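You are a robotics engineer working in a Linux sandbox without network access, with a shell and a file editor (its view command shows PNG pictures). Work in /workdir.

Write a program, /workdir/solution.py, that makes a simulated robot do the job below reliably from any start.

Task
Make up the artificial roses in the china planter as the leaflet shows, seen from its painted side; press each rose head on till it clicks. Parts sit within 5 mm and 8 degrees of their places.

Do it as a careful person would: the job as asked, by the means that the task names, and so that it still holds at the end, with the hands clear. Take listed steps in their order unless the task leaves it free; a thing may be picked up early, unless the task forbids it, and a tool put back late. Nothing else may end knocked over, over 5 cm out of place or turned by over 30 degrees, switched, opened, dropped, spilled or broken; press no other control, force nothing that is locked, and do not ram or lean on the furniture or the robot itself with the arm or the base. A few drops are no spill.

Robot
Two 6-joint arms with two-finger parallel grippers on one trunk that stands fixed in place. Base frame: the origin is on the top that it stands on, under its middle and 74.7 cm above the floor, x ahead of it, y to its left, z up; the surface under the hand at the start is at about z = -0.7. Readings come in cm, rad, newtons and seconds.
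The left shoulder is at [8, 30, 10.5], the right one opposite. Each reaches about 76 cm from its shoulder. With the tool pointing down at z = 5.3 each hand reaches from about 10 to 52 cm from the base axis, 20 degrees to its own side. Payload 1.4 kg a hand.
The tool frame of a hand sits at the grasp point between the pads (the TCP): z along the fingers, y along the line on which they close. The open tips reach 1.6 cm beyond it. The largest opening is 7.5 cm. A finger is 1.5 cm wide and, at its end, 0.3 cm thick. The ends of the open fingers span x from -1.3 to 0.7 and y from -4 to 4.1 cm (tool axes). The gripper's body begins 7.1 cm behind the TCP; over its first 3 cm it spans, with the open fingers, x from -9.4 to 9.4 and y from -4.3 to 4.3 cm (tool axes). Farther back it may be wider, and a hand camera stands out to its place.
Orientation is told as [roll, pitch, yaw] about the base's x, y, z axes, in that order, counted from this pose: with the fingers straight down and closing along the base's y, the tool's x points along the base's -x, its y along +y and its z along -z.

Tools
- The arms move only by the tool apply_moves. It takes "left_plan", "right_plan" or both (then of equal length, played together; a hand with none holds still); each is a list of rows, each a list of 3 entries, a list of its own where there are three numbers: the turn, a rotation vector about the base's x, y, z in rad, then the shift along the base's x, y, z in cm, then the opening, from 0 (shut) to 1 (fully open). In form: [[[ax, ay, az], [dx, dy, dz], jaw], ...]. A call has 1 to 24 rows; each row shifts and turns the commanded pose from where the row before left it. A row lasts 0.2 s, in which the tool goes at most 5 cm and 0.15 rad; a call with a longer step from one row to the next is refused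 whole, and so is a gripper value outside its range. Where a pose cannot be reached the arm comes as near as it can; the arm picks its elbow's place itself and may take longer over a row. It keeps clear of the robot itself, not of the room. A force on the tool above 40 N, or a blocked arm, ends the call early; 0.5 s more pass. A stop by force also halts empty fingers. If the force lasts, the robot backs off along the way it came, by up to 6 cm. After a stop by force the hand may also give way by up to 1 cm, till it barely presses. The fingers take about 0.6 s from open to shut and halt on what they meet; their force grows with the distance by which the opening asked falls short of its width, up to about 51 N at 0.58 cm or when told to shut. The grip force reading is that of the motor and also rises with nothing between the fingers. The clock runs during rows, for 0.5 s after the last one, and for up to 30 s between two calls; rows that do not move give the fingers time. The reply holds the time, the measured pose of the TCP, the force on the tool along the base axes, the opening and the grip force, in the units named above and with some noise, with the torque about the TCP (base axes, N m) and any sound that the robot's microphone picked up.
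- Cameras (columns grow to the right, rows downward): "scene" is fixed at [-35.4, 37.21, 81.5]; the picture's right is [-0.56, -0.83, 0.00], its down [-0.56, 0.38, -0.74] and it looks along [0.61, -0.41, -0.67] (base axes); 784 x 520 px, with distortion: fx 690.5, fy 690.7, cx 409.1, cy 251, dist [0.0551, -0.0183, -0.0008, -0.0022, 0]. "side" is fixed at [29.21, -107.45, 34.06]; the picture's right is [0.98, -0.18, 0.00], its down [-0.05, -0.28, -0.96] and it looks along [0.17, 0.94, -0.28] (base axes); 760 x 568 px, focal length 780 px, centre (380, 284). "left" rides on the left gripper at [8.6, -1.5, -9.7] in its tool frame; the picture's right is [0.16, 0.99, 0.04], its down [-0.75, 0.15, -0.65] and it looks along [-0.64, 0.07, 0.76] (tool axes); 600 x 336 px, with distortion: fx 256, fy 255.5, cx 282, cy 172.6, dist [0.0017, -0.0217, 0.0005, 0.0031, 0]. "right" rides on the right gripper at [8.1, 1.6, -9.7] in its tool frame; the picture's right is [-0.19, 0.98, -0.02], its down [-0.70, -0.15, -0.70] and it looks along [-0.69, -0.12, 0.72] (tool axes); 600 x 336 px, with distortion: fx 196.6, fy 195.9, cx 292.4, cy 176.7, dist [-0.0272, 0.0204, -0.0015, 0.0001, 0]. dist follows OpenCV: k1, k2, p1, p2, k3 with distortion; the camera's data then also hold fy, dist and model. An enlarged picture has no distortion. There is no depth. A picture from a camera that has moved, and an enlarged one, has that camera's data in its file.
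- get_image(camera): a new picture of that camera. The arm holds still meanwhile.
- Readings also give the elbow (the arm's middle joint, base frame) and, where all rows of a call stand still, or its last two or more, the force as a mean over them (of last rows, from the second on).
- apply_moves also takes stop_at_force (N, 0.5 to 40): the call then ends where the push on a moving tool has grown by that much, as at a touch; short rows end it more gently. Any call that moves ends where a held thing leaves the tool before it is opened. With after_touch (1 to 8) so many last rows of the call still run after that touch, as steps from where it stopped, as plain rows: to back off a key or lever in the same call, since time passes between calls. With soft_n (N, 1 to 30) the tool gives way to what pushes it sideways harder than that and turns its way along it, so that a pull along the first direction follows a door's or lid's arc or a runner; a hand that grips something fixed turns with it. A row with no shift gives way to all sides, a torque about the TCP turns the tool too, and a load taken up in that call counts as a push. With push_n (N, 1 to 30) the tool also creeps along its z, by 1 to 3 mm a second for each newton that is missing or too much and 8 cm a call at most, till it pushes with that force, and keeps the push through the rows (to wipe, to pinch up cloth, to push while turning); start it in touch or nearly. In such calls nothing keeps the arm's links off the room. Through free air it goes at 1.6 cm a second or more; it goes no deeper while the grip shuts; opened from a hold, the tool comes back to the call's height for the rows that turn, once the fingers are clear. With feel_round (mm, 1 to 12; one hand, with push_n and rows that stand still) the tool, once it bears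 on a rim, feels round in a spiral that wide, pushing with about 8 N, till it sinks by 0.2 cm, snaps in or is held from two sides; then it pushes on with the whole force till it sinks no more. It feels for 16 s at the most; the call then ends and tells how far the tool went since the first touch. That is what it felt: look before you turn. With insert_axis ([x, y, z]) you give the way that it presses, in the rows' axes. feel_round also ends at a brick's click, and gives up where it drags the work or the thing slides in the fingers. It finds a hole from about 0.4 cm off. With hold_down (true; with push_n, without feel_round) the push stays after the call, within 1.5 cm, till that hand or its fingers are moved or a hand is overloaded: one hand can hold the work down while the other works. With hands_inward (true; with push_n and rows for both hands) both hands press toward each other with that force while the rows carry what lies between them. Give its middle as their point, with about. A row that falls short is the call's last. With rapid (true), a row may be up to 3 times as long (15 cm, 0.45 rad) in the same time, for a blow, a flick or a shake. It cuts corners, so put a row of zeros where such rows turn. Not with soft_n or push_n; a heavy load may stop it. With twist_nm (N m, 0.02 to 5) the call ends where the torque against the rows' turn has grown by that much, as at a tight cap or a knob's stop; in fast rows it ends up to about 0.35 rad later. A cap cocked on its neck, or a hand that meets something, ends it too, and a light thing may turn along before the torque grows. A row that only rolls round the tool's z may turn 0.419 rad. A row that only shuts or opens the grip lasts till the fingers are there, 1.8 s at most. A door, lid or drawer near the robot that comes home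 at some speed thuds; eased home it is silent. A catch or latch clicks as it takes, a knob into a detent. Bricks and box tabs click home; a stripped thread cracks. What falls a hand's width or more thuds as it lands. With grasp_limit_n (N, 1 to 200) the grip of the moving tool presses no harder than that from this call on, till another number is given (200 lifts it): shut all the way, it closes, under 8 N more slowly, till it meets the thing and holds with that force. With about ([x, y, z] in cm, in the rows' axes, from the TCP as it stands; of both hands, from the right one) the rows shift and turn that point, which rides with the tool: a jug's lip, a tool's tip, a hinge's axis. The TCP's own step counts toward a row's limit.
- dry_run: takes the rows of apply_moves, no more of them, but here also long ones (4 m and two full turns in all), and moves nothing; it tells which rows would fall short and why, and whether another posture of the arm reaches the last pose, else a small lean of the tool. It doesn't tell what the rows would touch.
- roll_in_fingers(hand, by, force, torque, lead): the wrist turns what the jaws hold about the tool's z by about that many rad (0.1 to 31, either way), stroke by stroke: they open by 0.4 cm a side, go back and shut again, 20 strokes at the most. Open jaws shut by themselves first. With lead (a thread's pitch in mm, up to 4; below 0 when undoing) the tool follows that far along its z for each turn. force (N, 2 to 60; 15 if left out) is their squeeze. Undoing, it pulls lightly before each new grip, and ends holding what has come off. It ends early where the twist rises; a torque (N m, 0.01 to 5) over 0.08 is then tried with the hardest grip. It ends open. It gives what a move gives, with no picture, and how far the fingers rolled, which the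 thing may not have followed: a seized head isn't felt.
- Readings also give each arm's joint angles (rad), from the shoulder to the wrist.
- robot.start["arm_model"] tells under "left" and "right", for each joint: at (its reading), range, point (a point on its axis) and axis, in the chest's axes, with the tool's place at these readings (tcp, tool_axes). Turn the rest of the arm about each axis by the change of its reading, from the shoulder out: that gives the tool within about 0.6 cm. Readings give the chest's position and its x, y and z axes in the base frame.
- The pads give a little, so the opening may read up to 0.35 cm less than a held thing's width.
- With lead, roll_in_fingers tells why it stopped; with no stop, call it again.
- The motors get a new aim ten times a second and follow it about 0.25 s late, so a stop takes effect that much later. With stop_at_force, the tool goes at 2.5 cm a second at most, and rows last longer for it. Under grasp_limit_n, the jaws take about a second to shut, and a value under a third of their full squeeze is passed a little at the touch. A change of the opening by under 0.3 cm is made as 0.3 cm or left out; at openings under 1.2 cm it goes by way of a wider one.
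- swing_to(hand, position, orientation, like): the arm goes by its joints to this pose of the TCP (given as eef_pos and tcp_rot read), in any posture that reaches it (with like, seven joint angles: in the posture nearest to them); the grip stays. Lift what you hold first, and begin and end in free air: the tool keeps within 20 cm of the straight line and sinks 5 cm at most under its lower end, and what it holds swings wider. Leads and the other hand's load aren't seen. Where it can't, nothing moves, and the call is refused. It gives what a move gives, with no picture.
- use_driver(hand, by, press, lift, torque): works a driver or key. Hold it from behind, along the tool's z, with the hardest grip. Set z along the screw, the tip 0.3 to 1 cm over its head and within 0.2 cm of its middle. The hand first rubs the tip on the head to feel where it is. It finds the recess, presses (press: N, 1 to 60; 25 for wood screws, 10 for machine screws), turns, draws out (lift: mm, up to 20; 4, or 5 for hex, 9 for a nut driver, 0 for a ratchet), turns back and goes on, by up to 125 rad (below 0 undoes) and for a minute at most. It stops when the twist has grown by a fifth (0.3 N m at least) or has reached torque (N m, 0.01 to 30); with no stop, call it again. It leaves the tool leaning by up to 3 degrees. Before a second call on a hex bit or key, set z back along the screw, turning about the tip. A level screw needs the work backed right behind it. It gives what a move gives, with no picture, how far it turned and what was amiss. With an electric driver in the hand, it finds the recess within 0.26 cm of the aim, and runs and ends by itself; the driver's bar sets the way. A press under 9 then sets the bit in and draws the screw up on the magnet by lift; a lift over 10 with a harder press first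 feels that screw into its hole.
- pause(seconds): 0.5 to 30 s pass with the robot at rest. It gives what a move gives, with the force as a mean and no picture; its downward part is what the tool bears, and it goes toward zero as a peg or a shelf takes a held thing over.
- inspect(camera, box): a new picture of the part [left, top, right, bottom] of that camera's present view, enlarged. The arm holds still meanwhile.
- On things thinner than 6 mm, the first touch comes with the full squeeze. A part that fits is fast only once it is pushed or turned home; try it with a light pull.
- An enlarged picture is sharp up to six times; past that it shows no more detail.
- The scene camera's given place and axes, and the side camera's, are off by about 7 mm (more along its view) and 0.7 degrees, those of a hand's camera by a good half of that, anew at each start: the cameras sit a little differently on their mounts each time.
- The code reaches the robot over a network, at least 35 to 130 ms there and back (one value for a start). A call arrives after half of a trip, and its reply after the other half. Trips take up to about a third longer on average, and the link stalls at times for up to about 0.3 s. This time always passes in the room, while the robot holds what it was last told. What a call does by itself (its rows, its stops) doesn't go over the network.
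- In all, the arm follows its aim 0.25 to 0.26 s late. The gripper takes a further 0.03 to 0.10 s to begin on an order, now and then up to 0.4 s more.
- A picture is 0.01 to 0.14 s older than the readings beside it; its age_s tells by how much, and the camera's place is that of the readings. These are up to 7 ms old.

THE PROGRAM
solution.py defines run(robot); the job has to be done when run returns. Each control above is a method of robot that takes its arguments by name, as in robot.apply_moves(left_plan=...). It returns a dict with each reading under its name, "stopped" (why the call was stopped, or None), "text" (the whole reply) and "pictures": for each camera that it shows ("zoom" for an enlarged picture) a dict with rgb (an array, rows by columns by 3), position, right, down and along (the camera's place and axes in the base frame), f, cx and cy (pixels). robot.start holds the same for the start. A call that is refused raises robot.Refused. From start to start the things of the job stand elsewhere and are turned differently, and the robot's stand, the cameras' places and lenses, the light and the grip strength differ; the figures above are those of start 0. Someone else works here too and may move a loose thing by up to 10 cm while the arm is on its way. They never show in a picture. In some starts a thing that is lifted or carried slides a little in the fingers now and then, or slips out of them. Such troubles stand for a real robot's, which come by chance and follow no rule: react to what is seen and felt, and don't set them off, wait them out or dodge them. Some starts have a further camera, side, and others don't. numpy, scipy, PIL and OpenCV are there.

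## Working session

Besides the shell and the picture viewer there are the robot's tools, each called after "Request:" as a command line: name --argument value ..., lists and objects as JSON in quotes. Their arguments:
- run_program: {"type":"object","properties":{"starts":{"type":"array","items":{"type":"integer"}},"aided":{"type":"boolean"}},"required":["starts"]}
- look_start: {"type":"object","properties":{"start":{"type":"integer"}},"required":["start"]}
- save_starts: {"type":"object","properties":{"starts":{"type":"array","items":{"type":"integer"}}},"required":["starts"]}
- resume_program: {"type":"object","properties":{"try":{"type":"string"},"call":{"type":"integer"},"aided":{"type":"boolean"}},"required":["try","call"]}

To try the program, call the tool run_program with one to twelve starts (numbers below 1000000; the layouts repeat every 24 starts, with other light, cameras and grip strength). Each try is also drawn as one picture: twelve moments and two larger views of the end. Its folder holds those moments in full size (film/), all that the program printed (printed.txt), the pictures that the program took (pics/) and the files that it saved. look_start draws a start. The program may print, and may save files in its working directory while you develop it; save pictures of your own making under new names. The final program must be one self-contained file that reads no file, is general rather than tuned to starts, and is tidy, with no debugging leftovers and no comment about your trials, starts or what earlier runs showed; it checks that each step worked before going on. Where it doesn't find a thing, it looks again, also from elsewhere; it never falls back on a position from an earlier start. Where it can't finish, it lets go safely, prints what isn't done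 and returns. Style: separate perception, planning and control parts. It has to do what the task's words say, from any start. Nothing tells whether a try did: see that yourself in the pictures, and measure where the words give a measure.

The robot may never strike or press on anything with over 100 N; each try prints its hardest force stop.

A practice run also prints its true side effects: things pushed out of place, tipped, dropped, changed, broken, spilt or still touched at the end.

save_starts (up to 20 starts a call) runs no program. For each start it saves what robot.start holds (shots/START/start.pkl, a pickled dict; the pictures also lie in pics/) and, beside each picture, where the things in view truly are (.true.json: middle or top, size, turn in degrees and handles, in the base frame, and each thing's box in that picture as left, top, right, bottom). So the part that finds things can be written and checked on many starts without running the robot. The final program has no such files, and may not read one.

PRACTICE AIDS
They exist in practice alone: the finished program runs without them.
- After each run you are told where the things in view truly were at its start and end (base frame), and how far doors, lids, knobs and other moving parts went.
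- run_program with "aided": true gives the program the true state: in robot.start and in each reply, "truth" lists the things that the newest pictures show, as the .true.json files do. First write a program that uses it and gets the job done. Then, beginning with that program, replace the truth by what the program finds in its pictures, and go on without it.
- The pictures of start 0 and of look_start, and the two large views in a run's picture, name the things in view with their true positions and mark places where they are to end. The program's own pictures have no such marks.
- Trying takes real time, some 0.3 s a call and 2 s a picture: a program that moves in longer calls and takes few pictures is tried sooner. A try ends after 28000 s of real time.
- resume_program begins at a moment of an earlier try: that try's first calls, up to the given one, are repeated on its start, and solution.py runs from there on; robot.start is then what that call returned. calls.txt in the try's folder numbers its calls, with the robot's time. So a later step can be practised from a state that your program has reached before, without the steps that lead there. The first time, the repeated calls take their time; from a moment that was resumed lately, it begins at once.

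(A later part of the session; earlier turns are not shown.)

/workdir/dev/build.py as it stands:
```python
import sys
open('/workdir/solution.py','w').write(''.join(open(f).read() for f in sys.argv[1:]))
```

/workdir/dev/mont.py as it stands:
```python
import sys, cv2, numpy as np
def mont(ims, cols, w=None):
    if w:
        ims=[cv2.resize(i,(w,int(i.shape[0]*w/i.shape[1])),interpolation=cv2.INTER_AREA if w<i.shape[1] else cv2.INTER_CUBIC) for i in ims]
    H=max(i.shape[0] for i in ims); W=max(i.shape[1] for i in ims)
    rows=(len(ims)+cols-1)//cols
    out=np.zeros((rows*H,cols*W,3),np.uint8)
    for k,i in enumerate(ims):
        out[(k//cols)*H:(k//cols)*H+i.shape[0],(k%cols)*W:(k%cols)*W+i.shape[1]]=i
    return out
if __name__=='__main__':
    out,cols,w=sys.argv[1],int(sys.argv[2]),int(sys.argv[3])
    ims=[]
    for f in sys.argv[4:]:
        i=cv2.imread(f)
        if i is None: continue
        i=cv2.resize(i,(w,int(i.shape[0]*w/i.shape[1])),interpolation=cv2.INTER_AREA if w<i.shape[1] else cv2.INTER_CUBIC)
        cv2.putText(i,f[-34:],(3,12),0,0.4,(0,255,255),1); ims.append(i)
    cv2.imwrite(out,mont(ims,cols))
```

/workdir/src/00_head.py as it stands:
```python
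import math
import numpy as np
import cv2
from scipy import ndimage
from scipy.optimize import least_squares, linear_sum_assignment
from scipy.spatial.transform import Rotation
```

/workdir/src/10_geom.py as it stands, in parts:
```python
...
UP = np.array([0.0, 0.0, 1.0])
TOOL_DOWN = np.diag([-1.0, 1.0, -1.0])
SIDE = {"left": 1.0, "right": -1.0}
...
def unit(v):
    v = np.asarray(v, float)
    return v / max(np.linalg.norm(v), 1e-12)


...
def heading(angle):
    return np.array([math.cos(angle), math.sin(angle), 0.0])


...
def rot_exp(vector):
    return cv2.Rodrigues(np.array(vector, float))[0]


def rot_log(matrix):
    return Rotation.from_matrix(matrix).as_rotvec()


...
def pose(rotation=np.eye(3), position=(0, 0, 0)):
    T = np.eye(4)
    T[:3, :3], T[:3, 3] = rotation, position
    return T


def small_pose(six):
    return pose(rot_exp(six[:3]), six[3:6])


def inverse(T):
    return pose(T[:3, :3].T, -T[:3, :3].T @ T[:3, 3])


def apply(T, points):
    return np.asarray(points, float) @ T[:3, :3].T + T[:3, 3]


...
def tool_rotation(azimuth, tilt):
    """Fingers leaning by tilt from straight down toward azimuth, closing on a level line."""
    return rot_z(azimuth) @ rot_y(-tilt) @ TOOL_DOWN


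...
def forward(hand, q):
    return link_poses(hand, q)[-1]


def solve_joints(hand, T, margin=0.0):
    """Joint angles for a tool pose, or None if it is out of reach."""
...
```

```bash
cd /workdir; cat $(ls -d runs/* | tail -1)/printed.txt
```

```text
still t 0.8 dp [0.   0.03 0.  ] dq [ 1.  -1.   1.3 -1.2  0.  -1. ] F [-0.5, 0.0, -0.5]
still t 1.6 dp [0.   0.03 0.  ] dq [ 1.  -1.   1.3 -1.2  0.  -1. ] F [-0.3, -0.7, 0.8]
still t 2.4 dp [0.   0.03 0.  ] dq [ 1.  -1.   1.3 -1.2  0.  -1. ] F [-0.1, -0.7, -0.1]
go t 4.6 dp [ 0.02 -0.22 -0.11] dq [ -1.4  10.8 -13.1  16.   11.6   5.4] F [1.0, 0.5, 0.0]
still t 5.4 dp [ 0.02 -0.23 -0.11] dq [ -1.8  10.7 -13.1  16.   11.4   5.2] F [1.4, -0.5, 1.0]
still t 6.2 dp [ 0.02 -0.23 -0.11] dq [ -1.8  10.7 -13.1  16.   11.4   5.2] F [1.2, -0.1, 1.2]
still t 7.0 dp [ 0.02 -0.23 -0.11] dq [ -1.8  10.7 -13.1  16.   11.4   5.2] F [0.5, -0.7, 1.1]
pause t 10.6 dp [ 0.02 -0.23 -0.11] dq [ -1.8  10.7 -13.1  16.   11.4   5.2] F [0.6, 0.0, 1.5]
ax0 1 t 11.4 dp [-0.07 -0.24 -0.11] dq [-0.7  7.1 -9.9 16.1 14.1  6. ] F [0.1, -0.1, 0.4]
ax0 1 t 12.2 dp [-0.17 -0.24 -0.11] dq [-1.   3.6 -7.  16.8 12.5  4.3] F [0.8, -1.0, 0.7]
ax0 1 t 13.0 dp [-0.26 -0.23 -0.11] dq [-0.3  0.3 -4.1 17.2 13.   4.8] F [-0.8, 1.3, 0.7]
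ax0 1 t 13.8 dp [-0.35 -0.26 -0.12] dq [-1.8 -2.9 -0.9 17.6 10.6  2.3] F [-0.8, 0.5, -1.6]
ax0 1 t 14.6 dp [-0.45 -0.21 -0.15] dq [ 0.3 -6.9  3.8 16.6 12.1  3.8] F [-0.5, -0.7, -0.8]
ax0 1 t 15.3 dp [-0.48 -0.24 -0.25] dq [-1.3 -7.3  7.1 16.   9.9  3. ] F [-1.2, 0.1, -0.8]
ax0 1 t 16.1 dp [-0.47 -0.22 -0.32] dq [-1.3 -8.4 11.7 11.9  8.4  1.7] F [-0.5, 0.3, -0.7]
ax0 1 t 16.9 dp [-0.46 -0.24 -0.39] dq [-1.2 -7.4 12.6 11.7 10.1  2.9] F [-1.5, 0.5, -0.8]
ax0 -1 t 17.7 dp [-0.37 -0.23 -0.39] dq [-1.2 -4.1  9.7 11.3 10.2  3. ] F [-0.9, 0.8, -1.9]
ax0 -1 t 18.5 dp [-0.28 -0.19 -0.38] dq [-0.6 -0.4  5.9 11.4  9.2  1.9] F [-0.3, -0.6, -0.7]
ax0 -1 t 19.3 dp [-0.18 -0.22 -0.38] dq [-2.   3.2  2.7 11.2  8.2  1. ] F [0.6, -0.3, 0.3]
ax0 -1 t 20.1 dp [-0.09 -0.2  -0.37] dq [-1.5  6.7 -0.7 11.1  8.5  1.3] F [0.8, -0.5, -0.1]
ax0 -1 t 20.9 dp [ 0.01 -0.2  -0.37] dq [-1.8 10.4 -3.9 10.7  8.3  1.1] F [0.2, 0.4, 0.1]
ax0 -1 t 21.7 dp [ 0.1  -0.19 -0.36] dq [-1.8 13.8 -7.3 10.6  8.4  1.1] F [1.4, 0.1, 0.2]
ax0 -1 t 22.5 dp [ 0.15 -0.17 -0.19] dq [ -1.8  13.3 -11.    9.9   7.2   0.4] F [2.0, 0.0, 1.4]
ax0 -1 t 23.3 dp [ 0.26 -0.17 -0.2 ] dq [ -2.1  17.2 -14.    9.    6.9   0.2] F [1.3, 0.9, 0.8]
ax1 1 t 24.1 dp [ 0.21 -0.22 -0.1 ] dq [ -4.6  14.9 -15.1  10.9   3.5  -2.7] F [0.6, -0.1, 2.0]
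ax1 1 t 24.9 dp [ 0.16 -0.19 -0.12] dq [ -3.2  12.8 -12.4  10.2   4.3  -3.8] F [1.6, 0.3, 1.1]
ax1 1 t 25.7 dp [ 0.12 -0.17 -0.09] dq [ -4.2  12.4 -13.4  12.3  -0.2  -7.4] F [0.6, -0.6, 0.8]
ax1 1 t 26.5 dp [ 0.12 -0.15 -0.1 ] dq [ -4.7  12.7 -13.3  12.4  -3.   -9.2] F [2.5, -0.4, 1.6]
ax1 1 t 27.3 dp [ 0.12 -0.15 -0.11] dq [ -5.   12.6 -12.9  12.1  -4.  -10.1] F [0.1, 0.5, 0.7]
ax1 1 t 28.1 dp [ 0.09 -0.13 -0.11] dq [ -4.8  11.7 -12.2  12.4  -4.9 -10. ] F [0.0, 0.4, 0.7]
ax1 1 t 28.9 dp [ 0.08 -0.1  -0.11] dq [ -4.9  11.8 -12.3  12.7  -6.9 -10. ] F [-0.2, -0.8, -0.3]
ax1 1 t 29.7 dp [ 0.06 -0.03 -0.1 ] dq [ -5.2  10.3 -10.3  10.7 -10.8  -6.4] F [0.4, -0.3, 0.9]
ax1 -1 t 30.5 dp [ 0.06  0.06 -0.1 ] dq [ -1.9  10.6 -10.5  10.3  -8.5  -4.2] F [0.6, 0.0, 0.5]
ax1 -1 t 31.3 dp [ 0.04  0.11 -0.1 ] dq [  0.7  10.7 -11.1  11.3  -5.1  -1. ] F [1.0, 0.6, 1.3]
ax1 -1 t 32.1 dp [ 0.07  0.11 -0.13] dq [ 1.4 10.2 -8.7  8.1 -2.6  1.8] F [0.6, 0.6, 1.5]
ax1 -1 t 32.9 dp [ 0.07  0.18 -0.13] dq [ 3.9 10.4 -8.9  7.7 -0.8  3.6] F [2.3, 0.5, 0.9]
ax1 -1 t 33.7 dp [ 0.09  0.26 -0.1 ] dq [  6.8  11.7 -11.2   8.5   1.2   5.6] F [0.2, 0.0, 1.6]
ax1 -1 t 34.5 dp [ 0.08  0.13 -0.11] dq [ 4.6 10.1 -9.3  7.7  4.5  6.9] F [1.6, 0.4, 0.5]
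ax1 -1 t 35.3 dp [ 0.13  0.15 -0.1 ] dq [  5.7  11.9 -11.2   7.5   6.3   7.7] F [1.4, 1.3, 1.0]
ax1 -1 t 36.1 dp [ 0.13  0.08 -0.1 ] dq [  4.5  11.4 -10.7   7.4   7.4   6.8] F [1.4, 0.0, 0.8]
ax2 1 t 36.9 dp [ 0.12  0.09 -0.18] dq [ 4.8 10.  -6.2  4.2  7.7  7.1] F [1.6, 0.3, 1.0]
ax2 1 t 37.6 dp [ 0.12  0.09 -0.28] dq [ 4.8  8.7 -0.8  0.2  7.7  7.1] F [0.6, 0.4, -0.4]
ax2 1 t 38.5 dp [ 0.12  0.06 -0.38] dq [ 4.9  7.   4.9 -4.2  9.8  7.2] F [0.9, -0.7, 0.8]
ax2 1 t 39.2 dp [ 0.12  0.05 -0.48] dq [ 4.   5.8 10.1 -7.8  7.7  5.1] F [-0.4, 0.9, -1.9]
ax2 1 t 40.0 dp [ 0.14  0.04 -0.4 ] dq [ 3.2  4.8  9.4 -9.   6.7  5. ] F [-0.1, 0.2, -1.1]
ax2 1 t 40.8 dp [ 0.14  0.09 -0.35] dq [  6.    3.3   9.8 -10.6  10.3   7.3] F [0.0, 0.7, -0.6]
ax2 1 t 41.6 dp [ 0.14  0.07 -0.35] dq [  5.3   3.2   9.9 -10.5   9.8   6.8] F [-1.6, 0.6, -2.0]
ax2 1 t 42.4 dp [ 0.07  0.03 -0.37] dq [  4.    0.3  13.3 -10.9   9.    5.9] F [0.1, 0.6, -1.2]
ax2 -1 t 43.2 dp [ 0.07  0.04 -0.28] dq [ 4.4  1.6  8.4 -7.3  9.2  6.2] F [0.0, -0.1, -1.2]
ax2 -1 t 44.0 dp [ 0.07  0.05 -0.18] dq [ 4.8  3.   3.  -3.3  9.5  6.4] F [0.9, 1.0, 0.7]
ax2 -1 t 44.8 dp [ 0.09  0.04 -0.09] dq [ 4.3  4.9 -2.5  0.3  9.2  6.1] F [-0.1, 0.6, 1.9]
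ax2 -1 t 45.6 dp [0.07 0.05 0.02] dq [ 4.5  5.8 -7.9  5.   8.6  5.5] F [1.1, 0.1, -0.7]
ax2 -1 t 46.4 dp [ 0.01  0.08 -0.13] dq [ 5.4  6.4 -5.2  6.6  8.7  6.1] F [1.8, 0.6, 1.5]
ax2 -1 t 47.2 dp [ 0.04  0.03 -0.08] dq [  3.7   9.9 -11.5  11.6   7.8   4.6] F [0.9, 0.8, 0.6]
ax2 -1 t 48.0 dp [ 0.05  0.05 -0.09] dq [  4.6  12.  -14.   14.    8.7   5. ] F [1.9, 0.4, 1.5]
ax2 -1 t 48.8 dp [ 0.05  0.02 -0.27] dq [ 3.3 12.4 -8.6 11.4  7.6  5. ] F [1.0, -0.3, 1.6]
big0 ax0 1 t 49.6 dp [-0.57 -0.03 -0.32] dq [  3.1 -12.   16.   10.3   7.4   4.9] F [-2.9, 0.5, -2.1]
big0 ax0 -1 t 50.4 dp [ 0.15 -0.08 -0.2 ] dq [-1.4 10.5 -5.9  4.2  2.5 -0.2] F [1.0, -0.1, 1.1]
big0 ax1 1 t 51.2 dp [-0.14 -0.06 -0.19] dq [-4.7  3.1 -1.4 10.5 -9.6 -5.9] F [0.2, -1.0, 0.4]
big0 ax1 -1 t 52.0 dp [ 0.15  0.17 -0.18] dq [ 7.4 10.5 -5.9  2.4  8.5  6.3] F [1.3, 1.1, 0.3]
big0 ax2 1 t 52.8 dp [-0.07  0.15  0.19] dq [  8.3 -13.5  12.7 -15.1  10.8   8.1] F [-1.7, 0.4, -2.0]
big0 ax2 -1 t 53.6 dp [ 0.    0.03 -0.46] dq [ 4.  11.9 -2.5  9.7  8.4  5.6] F [1.9, 0.6, 2.4]
big1 ax0 1 t 55.0 dp [-0.52 -0.01 -0.34] dq [ 4.3 -9.7 14.1 10.4  9.8  7.1] F [-1.6, 0.9, -1.5]
big1 ax0 -1 t 56.4 dp [ 0.25 -0.07 -0.07] dq [ -0.5  12.8 -11.5   4.1   4.6   0.9] F [1.5, -0.5, 1.7]
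big1 ax1 1 t 57.8 dp [-0.11 -0.07 -0.13] dq [-4.8  2.9 -2.6  9.7 -8.9 -5.8] F [-0.2, -0.2, 0.0]
big1 ax1 -1 t 59.3 dp [ 0.16  0.1  -0.15] dq [ 7.2  9.4 -5.5  1.4 13.   9.2] F [0.9, 0.8, -0.3]
big1 ax2 1 t 60.7 dp [-0.01  0.04  0.1 ] dq [  5.1  -9.5  10.6 -12.9  10.6   6.7] F [-1.5, 0.5, -1.5]
big1 ax2 -1 t 62.0 dp [-0.04 -0.03 -0.19] dq [ 1.8 10.1 -9.9 15.2  6.6  3.9] F [1.2, 0.3, 1.0]
big2 ax0 1 t 65.0 dp [-0.51  0.04 -0.23] dq [ 6.4 -8.9  9.4 13.  11.7  7.4] F [-1.0, 0.0, 0.2]
big2 ax0 -1 t 68.0 dp [ 0.12 -0.02 -0.07] dq [ 1.1  8.4 -7.7  4.8  4.3  0.6] F [2.5, -0.4, 1.6]
big2 ax1 1 t 71.0 dp [-0.19 -0.08 -0.17] dq [ -5.5   3.4  -3.7  14.6 -11.   -6.8] F [0.7, 0.0, 0.5]
big2 ax1 -1 t 74.0 dp [ 0.12  0.11 -0.14] dq [ 6.8 11.1 -9.3  6.7 11.2  8.4] F [0.1, -0.4, 0.1]
big2 ax2 1 t 77.0 dp [0.04 0.   0.08] dq [  3.2  -6.1   7.1 -10.5   8.4   5. ] F [-2.1, 0.6, -2.5]
big2 ax2 -1 t 80.0 dp [ 0.07  0.   -0.2 ] dq [  2.7  14.9 -14.3  15.6   7.3   4.4] F [1.0, 0.6, 1.2]
47.59795546531677
```

```bash
cd /workdir; cat > exp/base1.py <<'E'

import pickle, time
def read_pose(r,h):
    return pose(Rotation.from_euler('xyz',r[h+'_tcp_rot']).as_matrix()@TOOL_DOWN,r[h+'_eef_pos'])
def read_q(r,h):
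    a=r[h+'_joint angles']; sg=SIDE[h]
    return np.array([-sg*a[0],a[1],a[3],a[4],-sg*(a[5]-np.pi/2),-sg*a[6]])
def cam_pose(p): return pose(np.c_[p['right'],p['down'],p['along']],p['position'])
class X:
    def __init__(s,robot):
        s.robot=robot; s.r=robot.start; s.log=[]; s.jaw={'left':1,'right':1}
        s.q={h:solve_joints(h,read_pose(s.r,h)) for h in SIDE}
        s.mount={h:inverse(read_pose(s.r,h))@cam_pose(s.r['pictures'][h]) for h in SIDE}
        s.cams=s.r['pictures']; s.n=0
    def rows(s,h,rows,**k):
        for i in range(0,len(rows),24):
            s.r=s.robot.apply_moves(**{h+'_plan':rows[i:i+24]},**k)
            for key in s.r:
                if 'reach' in key or 'sound' in key: print(key,s.r[key])
            if s.r['stopped']: print('STOP',s.r['stopped']); break
        return s.r
    def goq(s,h,q):
        q0=s.q[h]
        n=1
        while True:
            Ts=[forward(h,q0+(q-q0)*t) for t in np.linspace(0,1,n+1)]
            rows=[[list(rot_log(b[:3,:3]@a[:3,:3].T)),list(b[:3,3]-a[:3,3]),s.jaw[h]] for a,b in zip(Ts,Ts[1:])]
            if max(np.linalg.norm(r[0]) for r in rows)<0.14 and max(np.linalg.norm(r[1]) for r in rows)<4.5: break
            n+=1
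        s.q[h]=q
        return s.rows(h,rows)
    def go(s,h,T):
        q=solve_joints(h,T)
        if q is None: print('unreach',h,T[:3,3]); return None
        return s.goq(h,q)
    def proj(s,cam,P,T=None):
        c=s.cams[cam]
        C=((read_pose(s.r,cam) if T is None else T)@s.mount[cam]) if cam in SIDE else cam_pose(c)
        L=apply(inverse(C),P)
        return np.c_[c['f']*L[:,0]/L[:,2]+c['cx'],c['f']*L[:,1]/L[:,2]+c['cy']],L[:,2]
    def zoom(s,cam,P,tag=''):
        uv,_=s.proj(cam,np.array(P)); H,W=s.cams[cam]['rgb'].shape[:2]
        b=[max(0,uv[:,0].min()),max(0,uv[:,1].min()),min(W,uv[:,0].max()),min(H,uv[:,1].max())]
        return s.box(cam,b,tag)
    def box(s,cam,b,tag=''):
        try: r=s.robot.inspect(camera=cam,box=[int(v) for v in b]) if b is not None else s.robot.get_image(camera=cam)
        except s.robot.Refused as e: print('refused',e); return
        p=r['pictures']['zoom' if b is not None else cam]; s.n+=1
        s.log.append(dict(n=s.n,cam=cam,tag=tag,pic={k:v for k,v in p.items() if k!='rgb'},r={k:v for k,v in s.r.items() if k not in('pictures','text')},cmd=dict(s.q),box=b))
        pickle.dump(s.log,open('log.pkl','wb'))
        return p
np.set_printoptions(precision=3,suppress=True,linewidth=200)
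E
cat > exp/e2.py <<'E'
def run(robot):
    x=X(robot); t0=time.time()
    lf=[t for t in robot.start['truth'] if 'leaflet' in t['name']][0]
    c=np.array(lf['centre']); a=heading(np.radians(lf['yaw'])); b=np.cross(UP,a); w,d,hh=lf['size']
    C=np.array([c+a*i*w/2+(b*d*0.3+UP*hh/2 if j>0 else -b*d/2-UP*hh/2) for i in(-1,1) for j in(-1,1)])
    park={h:np.array([0.6*SIDE[h],-0.5,1.9,1.2,0,0]) for h in SIDE}
    x.go('left',pose(tool_rotation(0.2,0.3),[36,40,20]))
    for h in SIDE: x.goq(h,park[h])
    x.zoom('scene',C,'ref'); x.zoom('side',C,'ref')
    rng=np.random.default_rng(1)
    for h in SIDE:
        n=0
        while n<30:
            q=np.array([rng.uniform(-1.2,1.2),rng.uniform(-0.9,1.0),rng.uniform(0.6,2.6),rng.uniform(-1.2,1.45),rng.uniform(-1.2,1.2),rng.uniform(-1.7,1.7)])
            ok=True
            for t in np.linspace(0.1,1,10):
                T=forward(h,x.q[h]+(q-x.q[h])*t); P=apply(T,[[0,0,2],[10,0,-10],[-10,0,-10]])
                if P[:,2].min()<(23 if P[:,1].max()>-5 and P[:,0].max()>30 else 12) or P[:,0].max()>54 or P[:,0].min()<14 or (P[:,1]*SIDE[h]).min()<-12: ok=False
            if not ok or T[2,3]>45: continue
            uv,z=x.proj(h,C,T); m=uv.mean(0)
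            if z.min()<12 or not(130<m[0]<470 and 50<m[1]<130): continue
            x.goq(h,q); x.zoom(h,C,'rand'); n+=1
            if n==30:
                for j in range(6):
                    for sg in(1,-1):
                        d=np.zeros(6); d[j]=0.07*sg
                        x.goq(h,q+d); x.goq(h,q); x.zoom(h,C,f'back{j}{sg}')
        x.goq(h,park[h])
    print(time.time()-t0)
E
python3 dev/build.py src/00_head.py src/10_geom.py exp/base1.py exp/e2.py
```

```text
(no output)
```

Request:
run_program --starts '[0,24,48]' --aided true

```text
start 0: the program ran to its end; ended at 241 s after 200 calls; force stops 0; side effects: none; picture: runs/006_start0/film.png
truly, at the start (base frame, cm): china planter middle [39.2, -20.8, 2.2], turned -81.0 degrees; stem block middle [23.0, -24.7, 2.4], turned -71.0 degrees; short flower stem middle [40.9, 13.1, 5.7], turned -80.0 degrees; medium flower stem middle [42.4, 5.0, 7.4], turned -80.0 degrees; leaf pair middle [50.2, 3.3, 0.2], turned -171.0 degrees; long flower stem middle [39.2, 21.3, 9.1], turned -80.0 degrees; leaf pair middle [14.9, 14.4, 0.2], turned 76.0 degrees; medium flower stem middle [40.2, 17.2, 7.4], turned -80.0 degrees; leaf pair middle [24.5, 30.1, 0.2], turned -115.0 degrees; short flower stem middle [41.6, 9.1, 5.7], turned -80.0 degrees; yellow rose head middle [50.1, -20.1, 1.0], turned 112.0 degrees; white rose head middle [63.2, -41.9, 1.0], turned 136.0 degrees; blue rose head middle [34.6, -36.6, 1.0], turned 9.0 degrees; red rose head middle [56.5, -33.3, 1.0], turned 170.0 degrees; pink rose head middle [31.6, -48.1, 1.0], turned -133.0 degrees; rose planter leaflet middle [67.7, -8.5, 13.1], turned -79.0 degrees
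truly, at the end (base frame, cm): china planter middle [39.2, -20.8, 2.2], turned -81.0 degrees; stem block middle [23.0, -24.7, 2.4], turned -71.0 degrees; short flower stem middle [40.9, 13.1, 5.7], turned -80.0 degrees; medium flower stem middle [42.4, 5.0, 7.4], turned -80.0 degrees; leaf pair middle [50.2, 3.3, 0.2], turned -171.0 degrees; long flower stem middle [39.2, 21.3, 9.1], turned -80.0 degrees; leaf pair middle [14.9, 14.4, 0.2], turned 76.0 degrees; medium flower stem middle [40.2, 17.2, 7.4], turned -80.0 degrees; leaf pair middle [24.5, 30.1, 0.2], turned -115.0 degrees; short flower stem middle [41.6, 9.1, 5.7], turned -80.0 degrees; yellow rose head middle [50.1, -20.1, 1.0], turned 112.0 degrees; white rose head middle [63.2, -41.9, 1.0], turned 136.0 degrees; blue rose head middle [34.6, -36.6, 1.0], turned 9.0 degrees; red rose head middle [56.5, -33.3, 1.0], turned 170.0 degrees; pink rose head middle [31.6, -48.1, 1.0], turned -133.0 degrees
192.8058099746704

start 24: the program ran to its end; ended at 246 s after 200 calls; force stops 0; side effects: none; picture: runs/006_start24/film.png
truly, at the start (base frame, cm): china planter middle [39.2, -20.8, 2.2], turned -81.0 degrees; stem block middle [23.0, -24.7, 2.4], turned -71.0 degrees; short flower stem middle [40.9, 13.1, 5.7], turned -80.0 degrees; medium flower stem middle [42.4, 5.0, 7.4], turned -80.0 degrees; leaf pair middle [50.2, 3.3, 0.2], turned -171.0 degrees; long flower stem middle [39.2, 21.3, 9.1], turned -80.0 degrees; leaf pair middle [14.9, 14.4, 0.2], turned 76.0 degrees; medium flower stem middle [40.2, 17.2, 7.4], turned -80.0 degrees; leaf pair middle [24.5, 30.1, 0.2], turned -115.0 degrees; short flower stem middle [41.6, 9.1, 5.7], turned -80.0 degrees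; yellow rose head middle [50.1, -20.1, 1.0], turned 112.0 degrees; white rose head middle [63.2, -41.9, 1.0], turned 136.0 degrees; blue rose head middle [34.6, -36.6, 1.0], turned 9.0 degrees; red rose head middle [56.5, -33.3, 1.0], turned 170.0 degrees; pink rose head middle [31.6, -48.1, 1.0], turned -133.0 degrees; rose planter leaflet middle [67.7, -8.5, 13.1], turned -79.0 degrees
truly, at the end (base frame, cm): china planter middle [39.2, -20.8, 2.2], turned -81.0 degrees; stem block middle [23.0, -24.7, 2.4], turned -71.0 degrees; short flower stem middle [40.9, 13.1, 5.7], turned -80.0 degrees; medium flower stem middle [42.4, 5.0, 7.4], turned -80.0 degrees; leaf pair middle [50.2, 3.3, 0.2], turned -171.0 degrees; long flower stem middle [39.2, 21.3, 9.1], turned -80.0 degrees; leaf pair middle [14.9, 14.4, 0.2], turned 76.0 degrees; medium flower stem middle [40.2, 17.2, 7.4], turned -80.0 degrees; leaf pair middle [24.5, 30.1, 0.2], turned -115.0 degrees; short flower stem middle [41.6, 9.1, 5.7], turned -80.0 degrees; yellow rose head middle [50.1, -20.1, 1.0], turned 112.0 degrees; white rose head middle [63.2, -41.9, 1.0], turned 136.0 degrees; blue rose head middle [34.6, -36.6, 1.0], turned 9.0 degrees; red rose head middle [56.5, -33.3, 1.0], turned 170.0 degrees; pink rose head middle [31.6, -48.1, 1.0], turned -133.0 degrees
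194.05467820167542

start 48: the program ran to its end; ended at 236 s after 199 calls; force stops 0; side effects: none; picture: runs/006_start48/film.png
truly, at the start (base frame, cm): china planter middle [39.2, -20.8, 2.2], turned -81.0 degrees; stem block middle [23.0, -24.7, 2.4], turned -71.0 degrees; short flower stem middle [40.9, 13.1, 5.7], turned -80.0 degrees; medium flower stem middle [42.4, 5.0, 7.4], turned -80.0 degrees; leaf pair middle [50.2, 3.3, 0.2], turned -171.0 degrees; long flower stem middle [39.2, 21.3, 9.1], turned -80.0 degrees; leaf pair middle [14.9, 14.4, 0.2], turned 76.0 degrees; medium flower stem middle [40.2, 17.2, 7.4], turned -80.0 degrees; leaf pair middle [24.5, 30.1, 0.2], turned -115.0 degrees; short flower stem middle [41.6, 9.1, 5.7], turned -80.0 degrees; yellow rose head middle [50.1, -20.1, 1.0], turned 112.0 degrees; white rose head middle [63.2, -41.9, 1.0], turned 136.0 degrees; blue rose head middle [34.6, -36.6, 1.0], turned 9.0 degrees; red rose head middle [56.5, -33.3, 1.0], turned 170.0 degrees; pink rose head middle [31.6, -48.1, 1.0], turned -133.0 degrees; rose planter leaflet middle [67.7, -8.5, 13.1], turned -79.0 degrees
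truly, at the end (base frame, cm): china planter middle [39.2, -20.8, 2.2], turned -81.0 degrees; stem block middle [23.0, -24.7, 2.4], turned -71.0 degrees; short flower stem middle [40.9, 13.1, 5.7], turned -80.0 degrees; medium flower stem middle [42.4, 5.0, 7.4], turned -80.0 degrees; leaf pair middle [50.2, 3.3, 0.2], turned -171.0 degrees; long flower stem middle [39.2, 21.3, 9.1], turned -80.0 degrees; leaf pair middle [14.9, 14.4, 0.2], turned 76.0 degrees; medium flower stem middle [40.2, 17.2, 7.4], turned -80.0 degrees; leaf pair middle [24.5, 30.1, 0.2], turned -115.0 degrees; short flower stem middle [41.6, 9.1, 5.7], turned -80.0 degrees; yellow rose head middle [50.1, -20.1, 1.0], turned 112.0 degrees; white rose head middle [63.2, -41.9, 1.0], turned 136.0 degrees; blue rose head middle [34.6, -36.6, 1.0], turned 9.0 degrees; red rose head middle [56.5, -33.3, 1.0], turned 170.0 degrees; pink rose head middle [31.6, -48.1, 1.0], turned -133.0 degrees
192.2342700958252
```

```bash
cd /workdir; ls runs runs/006*; df -h . | tail -1
```

```text
runs:
003_start0
004_start13
005_start0
006_start0
006_start24
006_start48

runs/006_start0:
calls.txt
film
film.png
log.pkl
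pics
printed.txt
solution.py

runs/006_start24:
calls.txt
film
film.png
log.pkl
pics
printed.txt
solution.py

runs/006_start48:
calls.txt
film
film.png
log.pkl
pics
printed.txt
solution.py
/dev/vda        252G  1.7G   80G   3% /
```

```bash
cd /workdir; cat > dev/lib.py <<'E'
import sys,pickle,json,glob,os
sys.path.insert(0,'/workdir/dev')
exec(open('/workdir/src/00_head.py').read()); exec(open('/workdir/src/10_geom.py').read()); exec(open('/workdir/exp/base1.py').read())
from mont import mont
def load(run):
    L=pickle.load(open(f'{run}/log.pkl','rb'))
    for e in L: e['file']=glob.glob(f"{run}/pics/{e['n']:03d}_*.png")[0]
    return L
def Kof(p): return np.array([[p['f'],0,p['cx']],[0,p['f'],p['cy']],[0,0,1]])
E
python3 dev/mont.py /tmp/a.png 4 480 runs/006_start0/pics/0{03,04,05,06,07,08,32,45,46,47,48,74}_zoom.png
```

```text
[ WARN:0@0.007] global loadsave.cpp:275 findDecoder imread_('runs/006_start0/pics/003_zoom.png'): can't open/read file: check file path/integrity
[ WARN:0@0.033] global loadsave.cpp:275 findDecoder imread_('runs/006_start0/pics/006_zoom.png'): can't open/read file: check file path/integrity
[ WARN:0@0.033] global loadsave.cpp:275 findDecoder imread_('runs/006_start0/pics/007_zoom.png'): can't open/read file: check file path/integrity
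[ WARN:0@0.038] global loadsave.cpp:275 findDecoder imread_('runs/006_start0/pics/032_zoom.png'): can't open/read file: check file path/integrity
[ WARN:0@0.038] global loadsave.cpp:275 findDecoder imread_('runs/006_start0/pics/045_zoom.png'): can't open/read file: check file path/integrity
[ WARN:0@0.043] global loadsave.cpp:275 findDecoder imread_('runs/006_start0/pics/047_zoom.png'): can't open/read file: check file path/integrity
[ WARN:0@0.049] global loadsave.cpp:275 findDecoder imread_('runs/006_start0/pics/074_zoom.png'): can't open/read file: check file path/integrity
```

View /tmp/a.png

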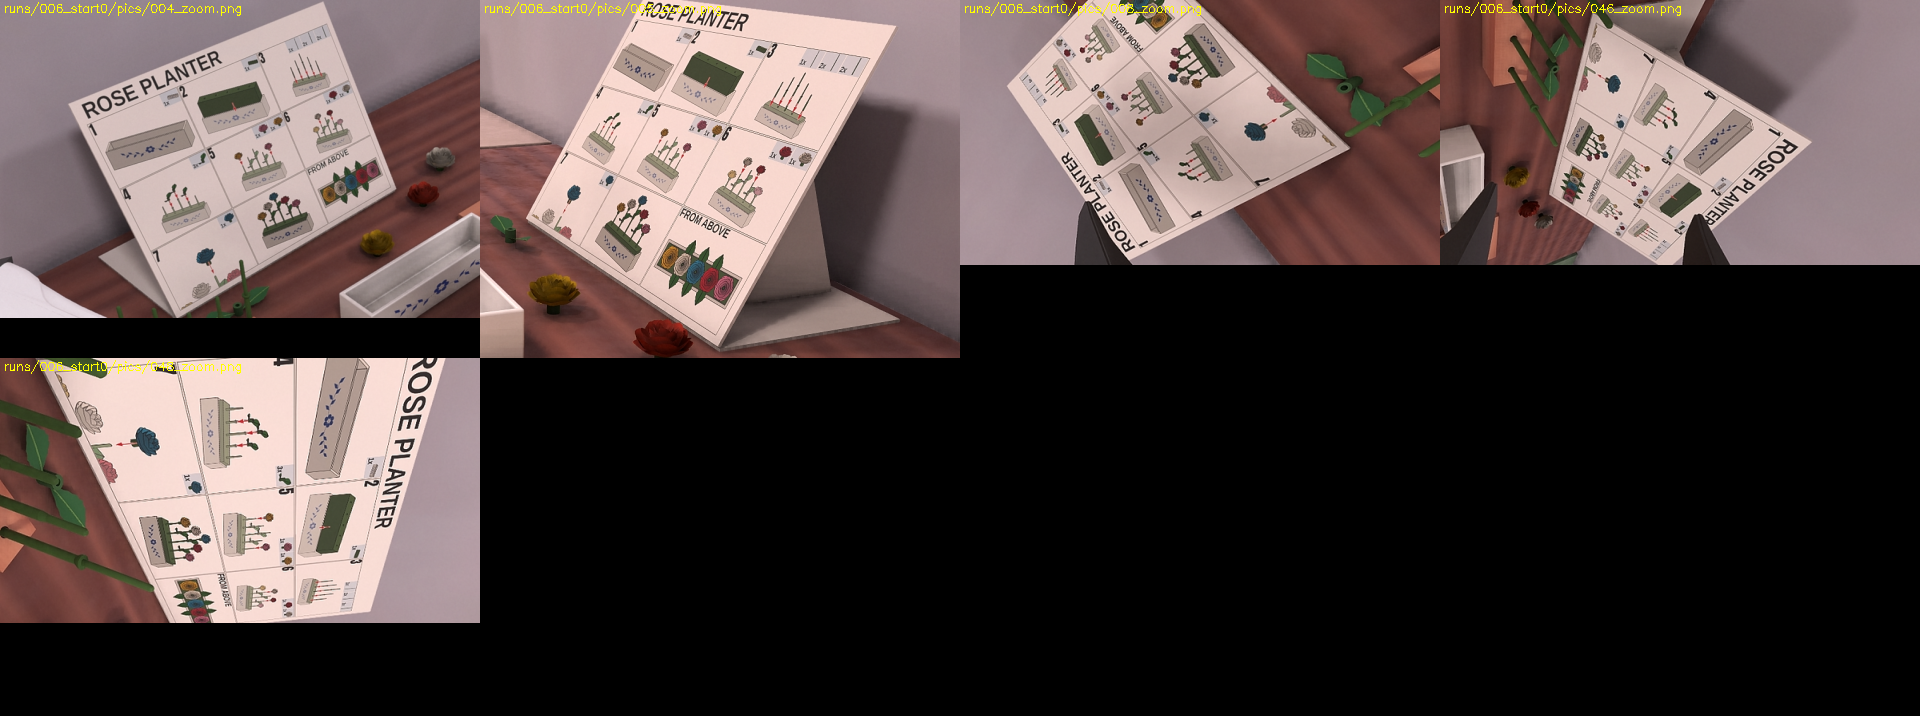

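```bash
cd /workdir; python3 - <<'E'
s=open('dev/lib.py').read()
s=s.replace('''    for e in L: e['file']=glob.glob(f"{run}/pics/{e['n']:03d}_*.png")[0]''','''    F=sorted((f for f in glob.glob(f'{run}/pics/*.png') if not os.path.basename(f).startswith('000_')),key=lambda f:int(os.path.basename(f).split('_')[0]))
    for e,f in zip(L,F): e['file']=f''')
open('dev/lib.py','w').write(s)
E
cat > dev/ref.py <<'E'
from lib import *
L=load('runs/006_start0'); e=L[0]; im=cv2.imread(e['file']); g=cv2.cvtColor(im,cv2.COLOR_BGR2GRAY).astype(np.float32)
k=784/480
Q=np.array([[69,103],[321,2],[396,190],[176,318]])*k
lines=[]
for a,b in zip(Q,np.roll(Q,-1,0)):
    d=unit(b-a); n=np.array([-d[1],d[0]]); pts=[]
    for t in np.linspace(.08,.92,60):
        s=np.arange(-5,5,.1); p=a+(b-a)*t+s[:,None]*n
        v=ndimage.map_coordinates(g,p.T[::-1],order=3,mode='nearest'); gr=np.gradient(ndimage.gaussian_filter1d(v,6)); pts.append(p[gr.argmax()])
    vx,vy,x0,y0=cv2.fitLine(np.float32(pts),cv2.DIST_L1,0,.01,.01).ravel(); lines.append(np.cross([x0,y0,1],[x0+vx,y0+vy,1]))
Q=np.array([(lambda c:c[:2]/c[2])(np.cross(lines[i-1],lines[i])) for i in range(4)]); print(Q)
p=e['pic']; C=cam_pose(p); K=Kof(p)
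def cor(x): return apply(small_pose(x),[[0,0,0],[43.7,0,0],[43.7,x[6],0],[0,x[6],0]])
def res(x):
    Lc=apply(inverse(C),cor(x))@K.T; return (Lc[:,:2]/Lc[:,2:]-Q).ravel()
a=heading(np.radians(-79)); b=-(np.cross(UP,a)*.5+UP*.866)
o=least_squares(res,np.r_[rot_log(np.c_[a,b,np.cross(a,b)]),68,14,27,32]); print(o.x,o.fun,cor(o.x),small_pose(o.x))
H=cv2.getPerspectiveTransform(np.float32([[0,0],[874,0],[874,o.x[6]*20],[0,o.x[6]*20]]),np.float32(Q))
cv2.imwrite('dev/ref.png',cv2.warpPerspective(im,H,(874,int(o.x[6]*20)),flags=cv2.WARP_INVERSE_MAP|cv2.INTER_CUBIC)); np.save('dev/refpose.npy',small_pose(o.x))
E
python3 dev/ref.py
```

```text
[[110.135 170.08 ]
 [527.513   1.901]
 [647.167 308.939]
 [288.589 521.526]]
[-1.712  1.395 -0.805 69.325 15.148 26.476 31.225] [ 0.216 -0.035 -0.173 -0.018  0.151 -0.065 -0.207  0.11 ] [[ 69.325  15.148  26.476]
 [ 78.072 -27.667  26.591]
 [ 62.69  -30.882  -0.391]
 [ 53.943  11.933  -0.506]] [[ 0.2   -0.493  0.847 69.325]
 [-0.98  -0.103  0.172 15.148]
 [ 0.003 -0.864 -0.503 26.476]
 [ 0.     0.     0.     1.   ]]
```

View /workdir/dev/ref.png

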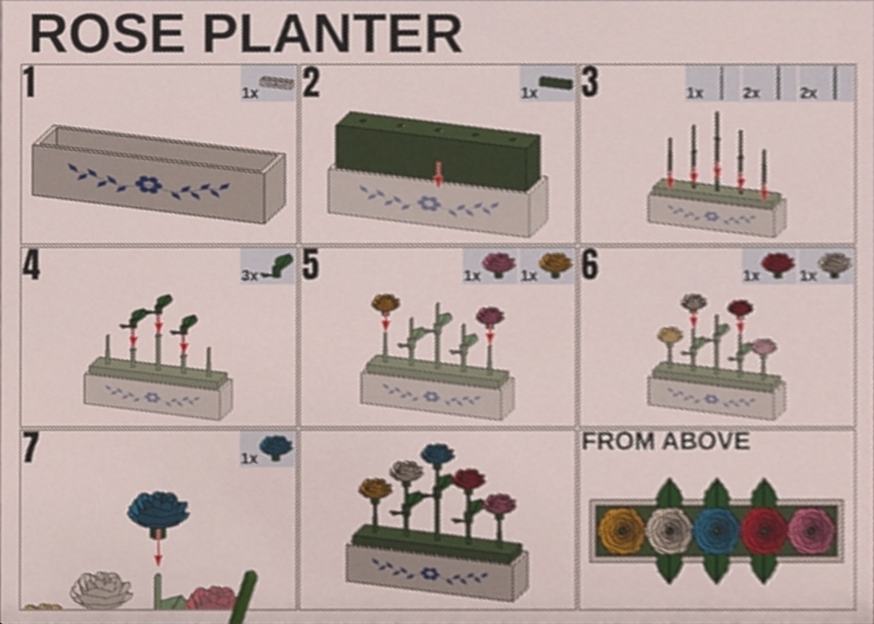

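```bash
cd /workdir; cat > dev/match.py <<'E'
from lib import *
ref=cv2.imread('dev/ref.png',0); PL=np.load('dev/refpose.npy'); sift=cv2.SIFT_create(); kr,dr=sift.detectAndCompute(ref,None)
pts=cv2.goodFeaturesToTrack(cv2.GaussianBlur(ref,(0,0),2),150,0.03,25,blockSize=15)
def norm(g):
    g=np.log(g.astype(np.float32)+20); g=cv2.GaussianBlur(g,(0,0),1.5)-cv2.GaussianBlur(g,(0,0),8); return g
nr=norm(ref)
def match(im,p):
    E=inverse(cam_pose(p))@PL; H=Kof(p)@np.c_[E[:3,0]/20,E[:3,1]/20,E[:3,3]]
    w=lambda H:cv2.warpPerspective(im,H,ref.shape[::-1],flags=cv2.WARP_INVERSE_MAP|cv2.INTER_CUBIC)
    k,d=sift.detectAndCompute(w(H),None)
    m=[a for a,b in cv2.BFMatcher().knnMatch(dr,d,2) if a.distance<.8*b.distance]
    if len(m)<8: return
    G,inl=cv2.findHomography(np.float32([kr[a.queryIdx].pt for a in m]),np.float32([k[a.trainIdx].pt for a in m]),cv2.RANSAC,4)
    if inl.sum()<10: return
    H=H@G
    for it in range(2):
        n=norm(w(H)); A=[];B=[]
        for x,y in pts[:,0].astype(int):
            r=16;s=6
            if min(x,y)<r+s or x>=874-r-s or y>=624-r-s: continue
            c=cv2.matchTemplate(n[y-r-s:y+r+s+1,x-r-s:x+r+s+1],nr[y-r:y+r+1,x-r:x+r+1],cv2.TM_CCOEFF_NORMED)
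            j,i=np.unravel_index(c.argmax(),c.shape)
            if c.max()<.9 or min(i,j)==0 or max(i,j)==2*s: continue
            f=lambda a,b,c:.5*(a-c)/(a-2*b+c)
            A.append([x,y]);B.append([x+i-s+f(*c[j,i-1:i+2]),y+j-s+f(*c[j-1:j+2,i])])
        if len(A)<15: return
        A=np.float32(A);B=cv2.perspectiveTransform(np.float32(B)[None],H)[0]
        H,inl=cv2.findHomography(A,B,cv2.RANSAC,1.0); inl=inl.ravel()>0
    return np.c_[A[inl]/20,np.zeros(inl.sum())],B[inl].astype(float)
for run in sys.argv[1:]:
    L=load(run)
    for e in L:
        e['m']=match(cv2.imread(e['file'],0),e['pic'])
        if e['m'] is None: continue
        X,U=e['m']; E=inverse(cam_pose(e['pic']))@PL
        _,r,t=cv2.solvePnP(X,U,Kof(e['pic']),None,rot_log(E[:3,:3]).reshape(3,1).copy(),E[:3,3].reshape(3,1).copy(),True)
        e['E']=pose(rot_exp(r.ravel()),t.ravel()); e['rms']=np.std(cv2.projectPoints(X,r,t,Kof(e['pic']),None)[0][:,0]-U)
    pickle.dump(L,open(run+'/m.pkl','wb'))
    print(run,sum(e['m'] is not None for e in L),len(L))
    if run==sys.argv[1]:
      for e in L[:10]+L[31:50]:
        if e['m'] is None: continue
        C=PL@inverse(e['E']); C0=cam_pose(e['pic'])
        print(e['cam'],e['tag'],len(e['m'][0]),round(e['rms'],2),np.round(C[:3,3]-C0[:3,3],2),np.round(np.degrees(rot_log(C[:3,:3]@C0[:3,:3].T)),2))
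E
python3 dev/match.py runs/006_start{0,24,48}
```

```text
runs/006_start0 86 86
scene ref 145 0.06 [ 0.01  0.01 -0.01] [-0. -0. -0.]
side ref 142 0.17 [1.45 0.04 0.52] [-0.68  0.05  0.32]
left rand 132 0.12 [ 0.33  0.84 -1.19] [ 1.62 -0.02  0.18]
left rand 125 0.1 [ 0.44  1.06 -0.38] [0.36 0.12 0.33]
left rand 122 0.11 [ 0.3   1.2  -0.27] [0.59 0.38 0.49]
left rand 90 0.17 [ 0.23  0.56 -1.08] [1.08 0.12 0.45]
left rand 132 0.09 [ 0.05  1.2  -0.66] [-0.12  0.27  0.07]
left rand 138 0.12 [ 0.3   0.91 -0.04] [0.86 0.23 0.4 ]
left rand 104 0.15 [ 0.12  0.56 -0.81] [-0.05 -0.04  0.42]
left rand 135 0.16 [ 0.55  1.31 -0.78] [ 1.46 -0.16  0.07]
left rand 112 0.13 [0.36 0.82 0.07] [ 1.7  -0.03  0.53]
left back01 110 0.12 [0.32 0.87 0.09] [ 1.72 -0.04  0.69]
left back0-1 113 0.13 [0.27 0.73 0.1 ] [ 1.73 -0.07  0.48]
left back11 111 0.13 [0.3  0.76 0.1 ] [ 1.74 -0.09  0.5 ]
left back1-1 112 0.12 [0.31 0.87 0.12] [ 1.69 -0.13  0.67]
left back21 113 0.12 [0.31 0.88 0.11] [ 1.72 -0.09  0.65]
left back2-1 113 0.13 [0.29 0.88 0.11] [ 1.68 -0.09  0.68]
left back31 112 0.13 [0.32 0.89 0.12] [ 1.67 -0.09  0.68]
left back3-1 112 0.13 [0.31 0.85 0.12] [ 1.67 -0.09  0.59]
left back41 116 0.13 [0.32 0.8  0.1 ] [ 1.66 -0.09  0.45]
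left back4-1 110 0.12 [0.27 0.8  0.13] [ 1.69 -0.07  0.59]
left back51 110 0.13 [0.32 0.89 0.15] [ 1.74 -0.08  0.72]
left back5-1 111 0.13 [0.29 0.86 0.12] [ 1.64 -0.1   0.66]
right rand 124 0.12 [ 0.43  0.81 -0.51] [-1.64 -1.06  0.42]
right rand 136 0.09 [0.51 1.15 0.47] [-1.3  -0.93  0.81]
right rand 104 0.17 [ 0.09  0.99 -0.58] [-1.79 -0.43  1.08]
right rand 109 0.09 [ 0.43  0.96 -0.32] [-1.43 -0.59  1.19]
right rand 132 0.1 [ 0.64  0.6  -0.22] [-1.54 -1.28  0.59]
right rand 102 0.11 [0.6  1.39 0.27] [-1.49 -0.56  1.28]
runs/006_start24 86 86
runs/006_start48 86 86
```

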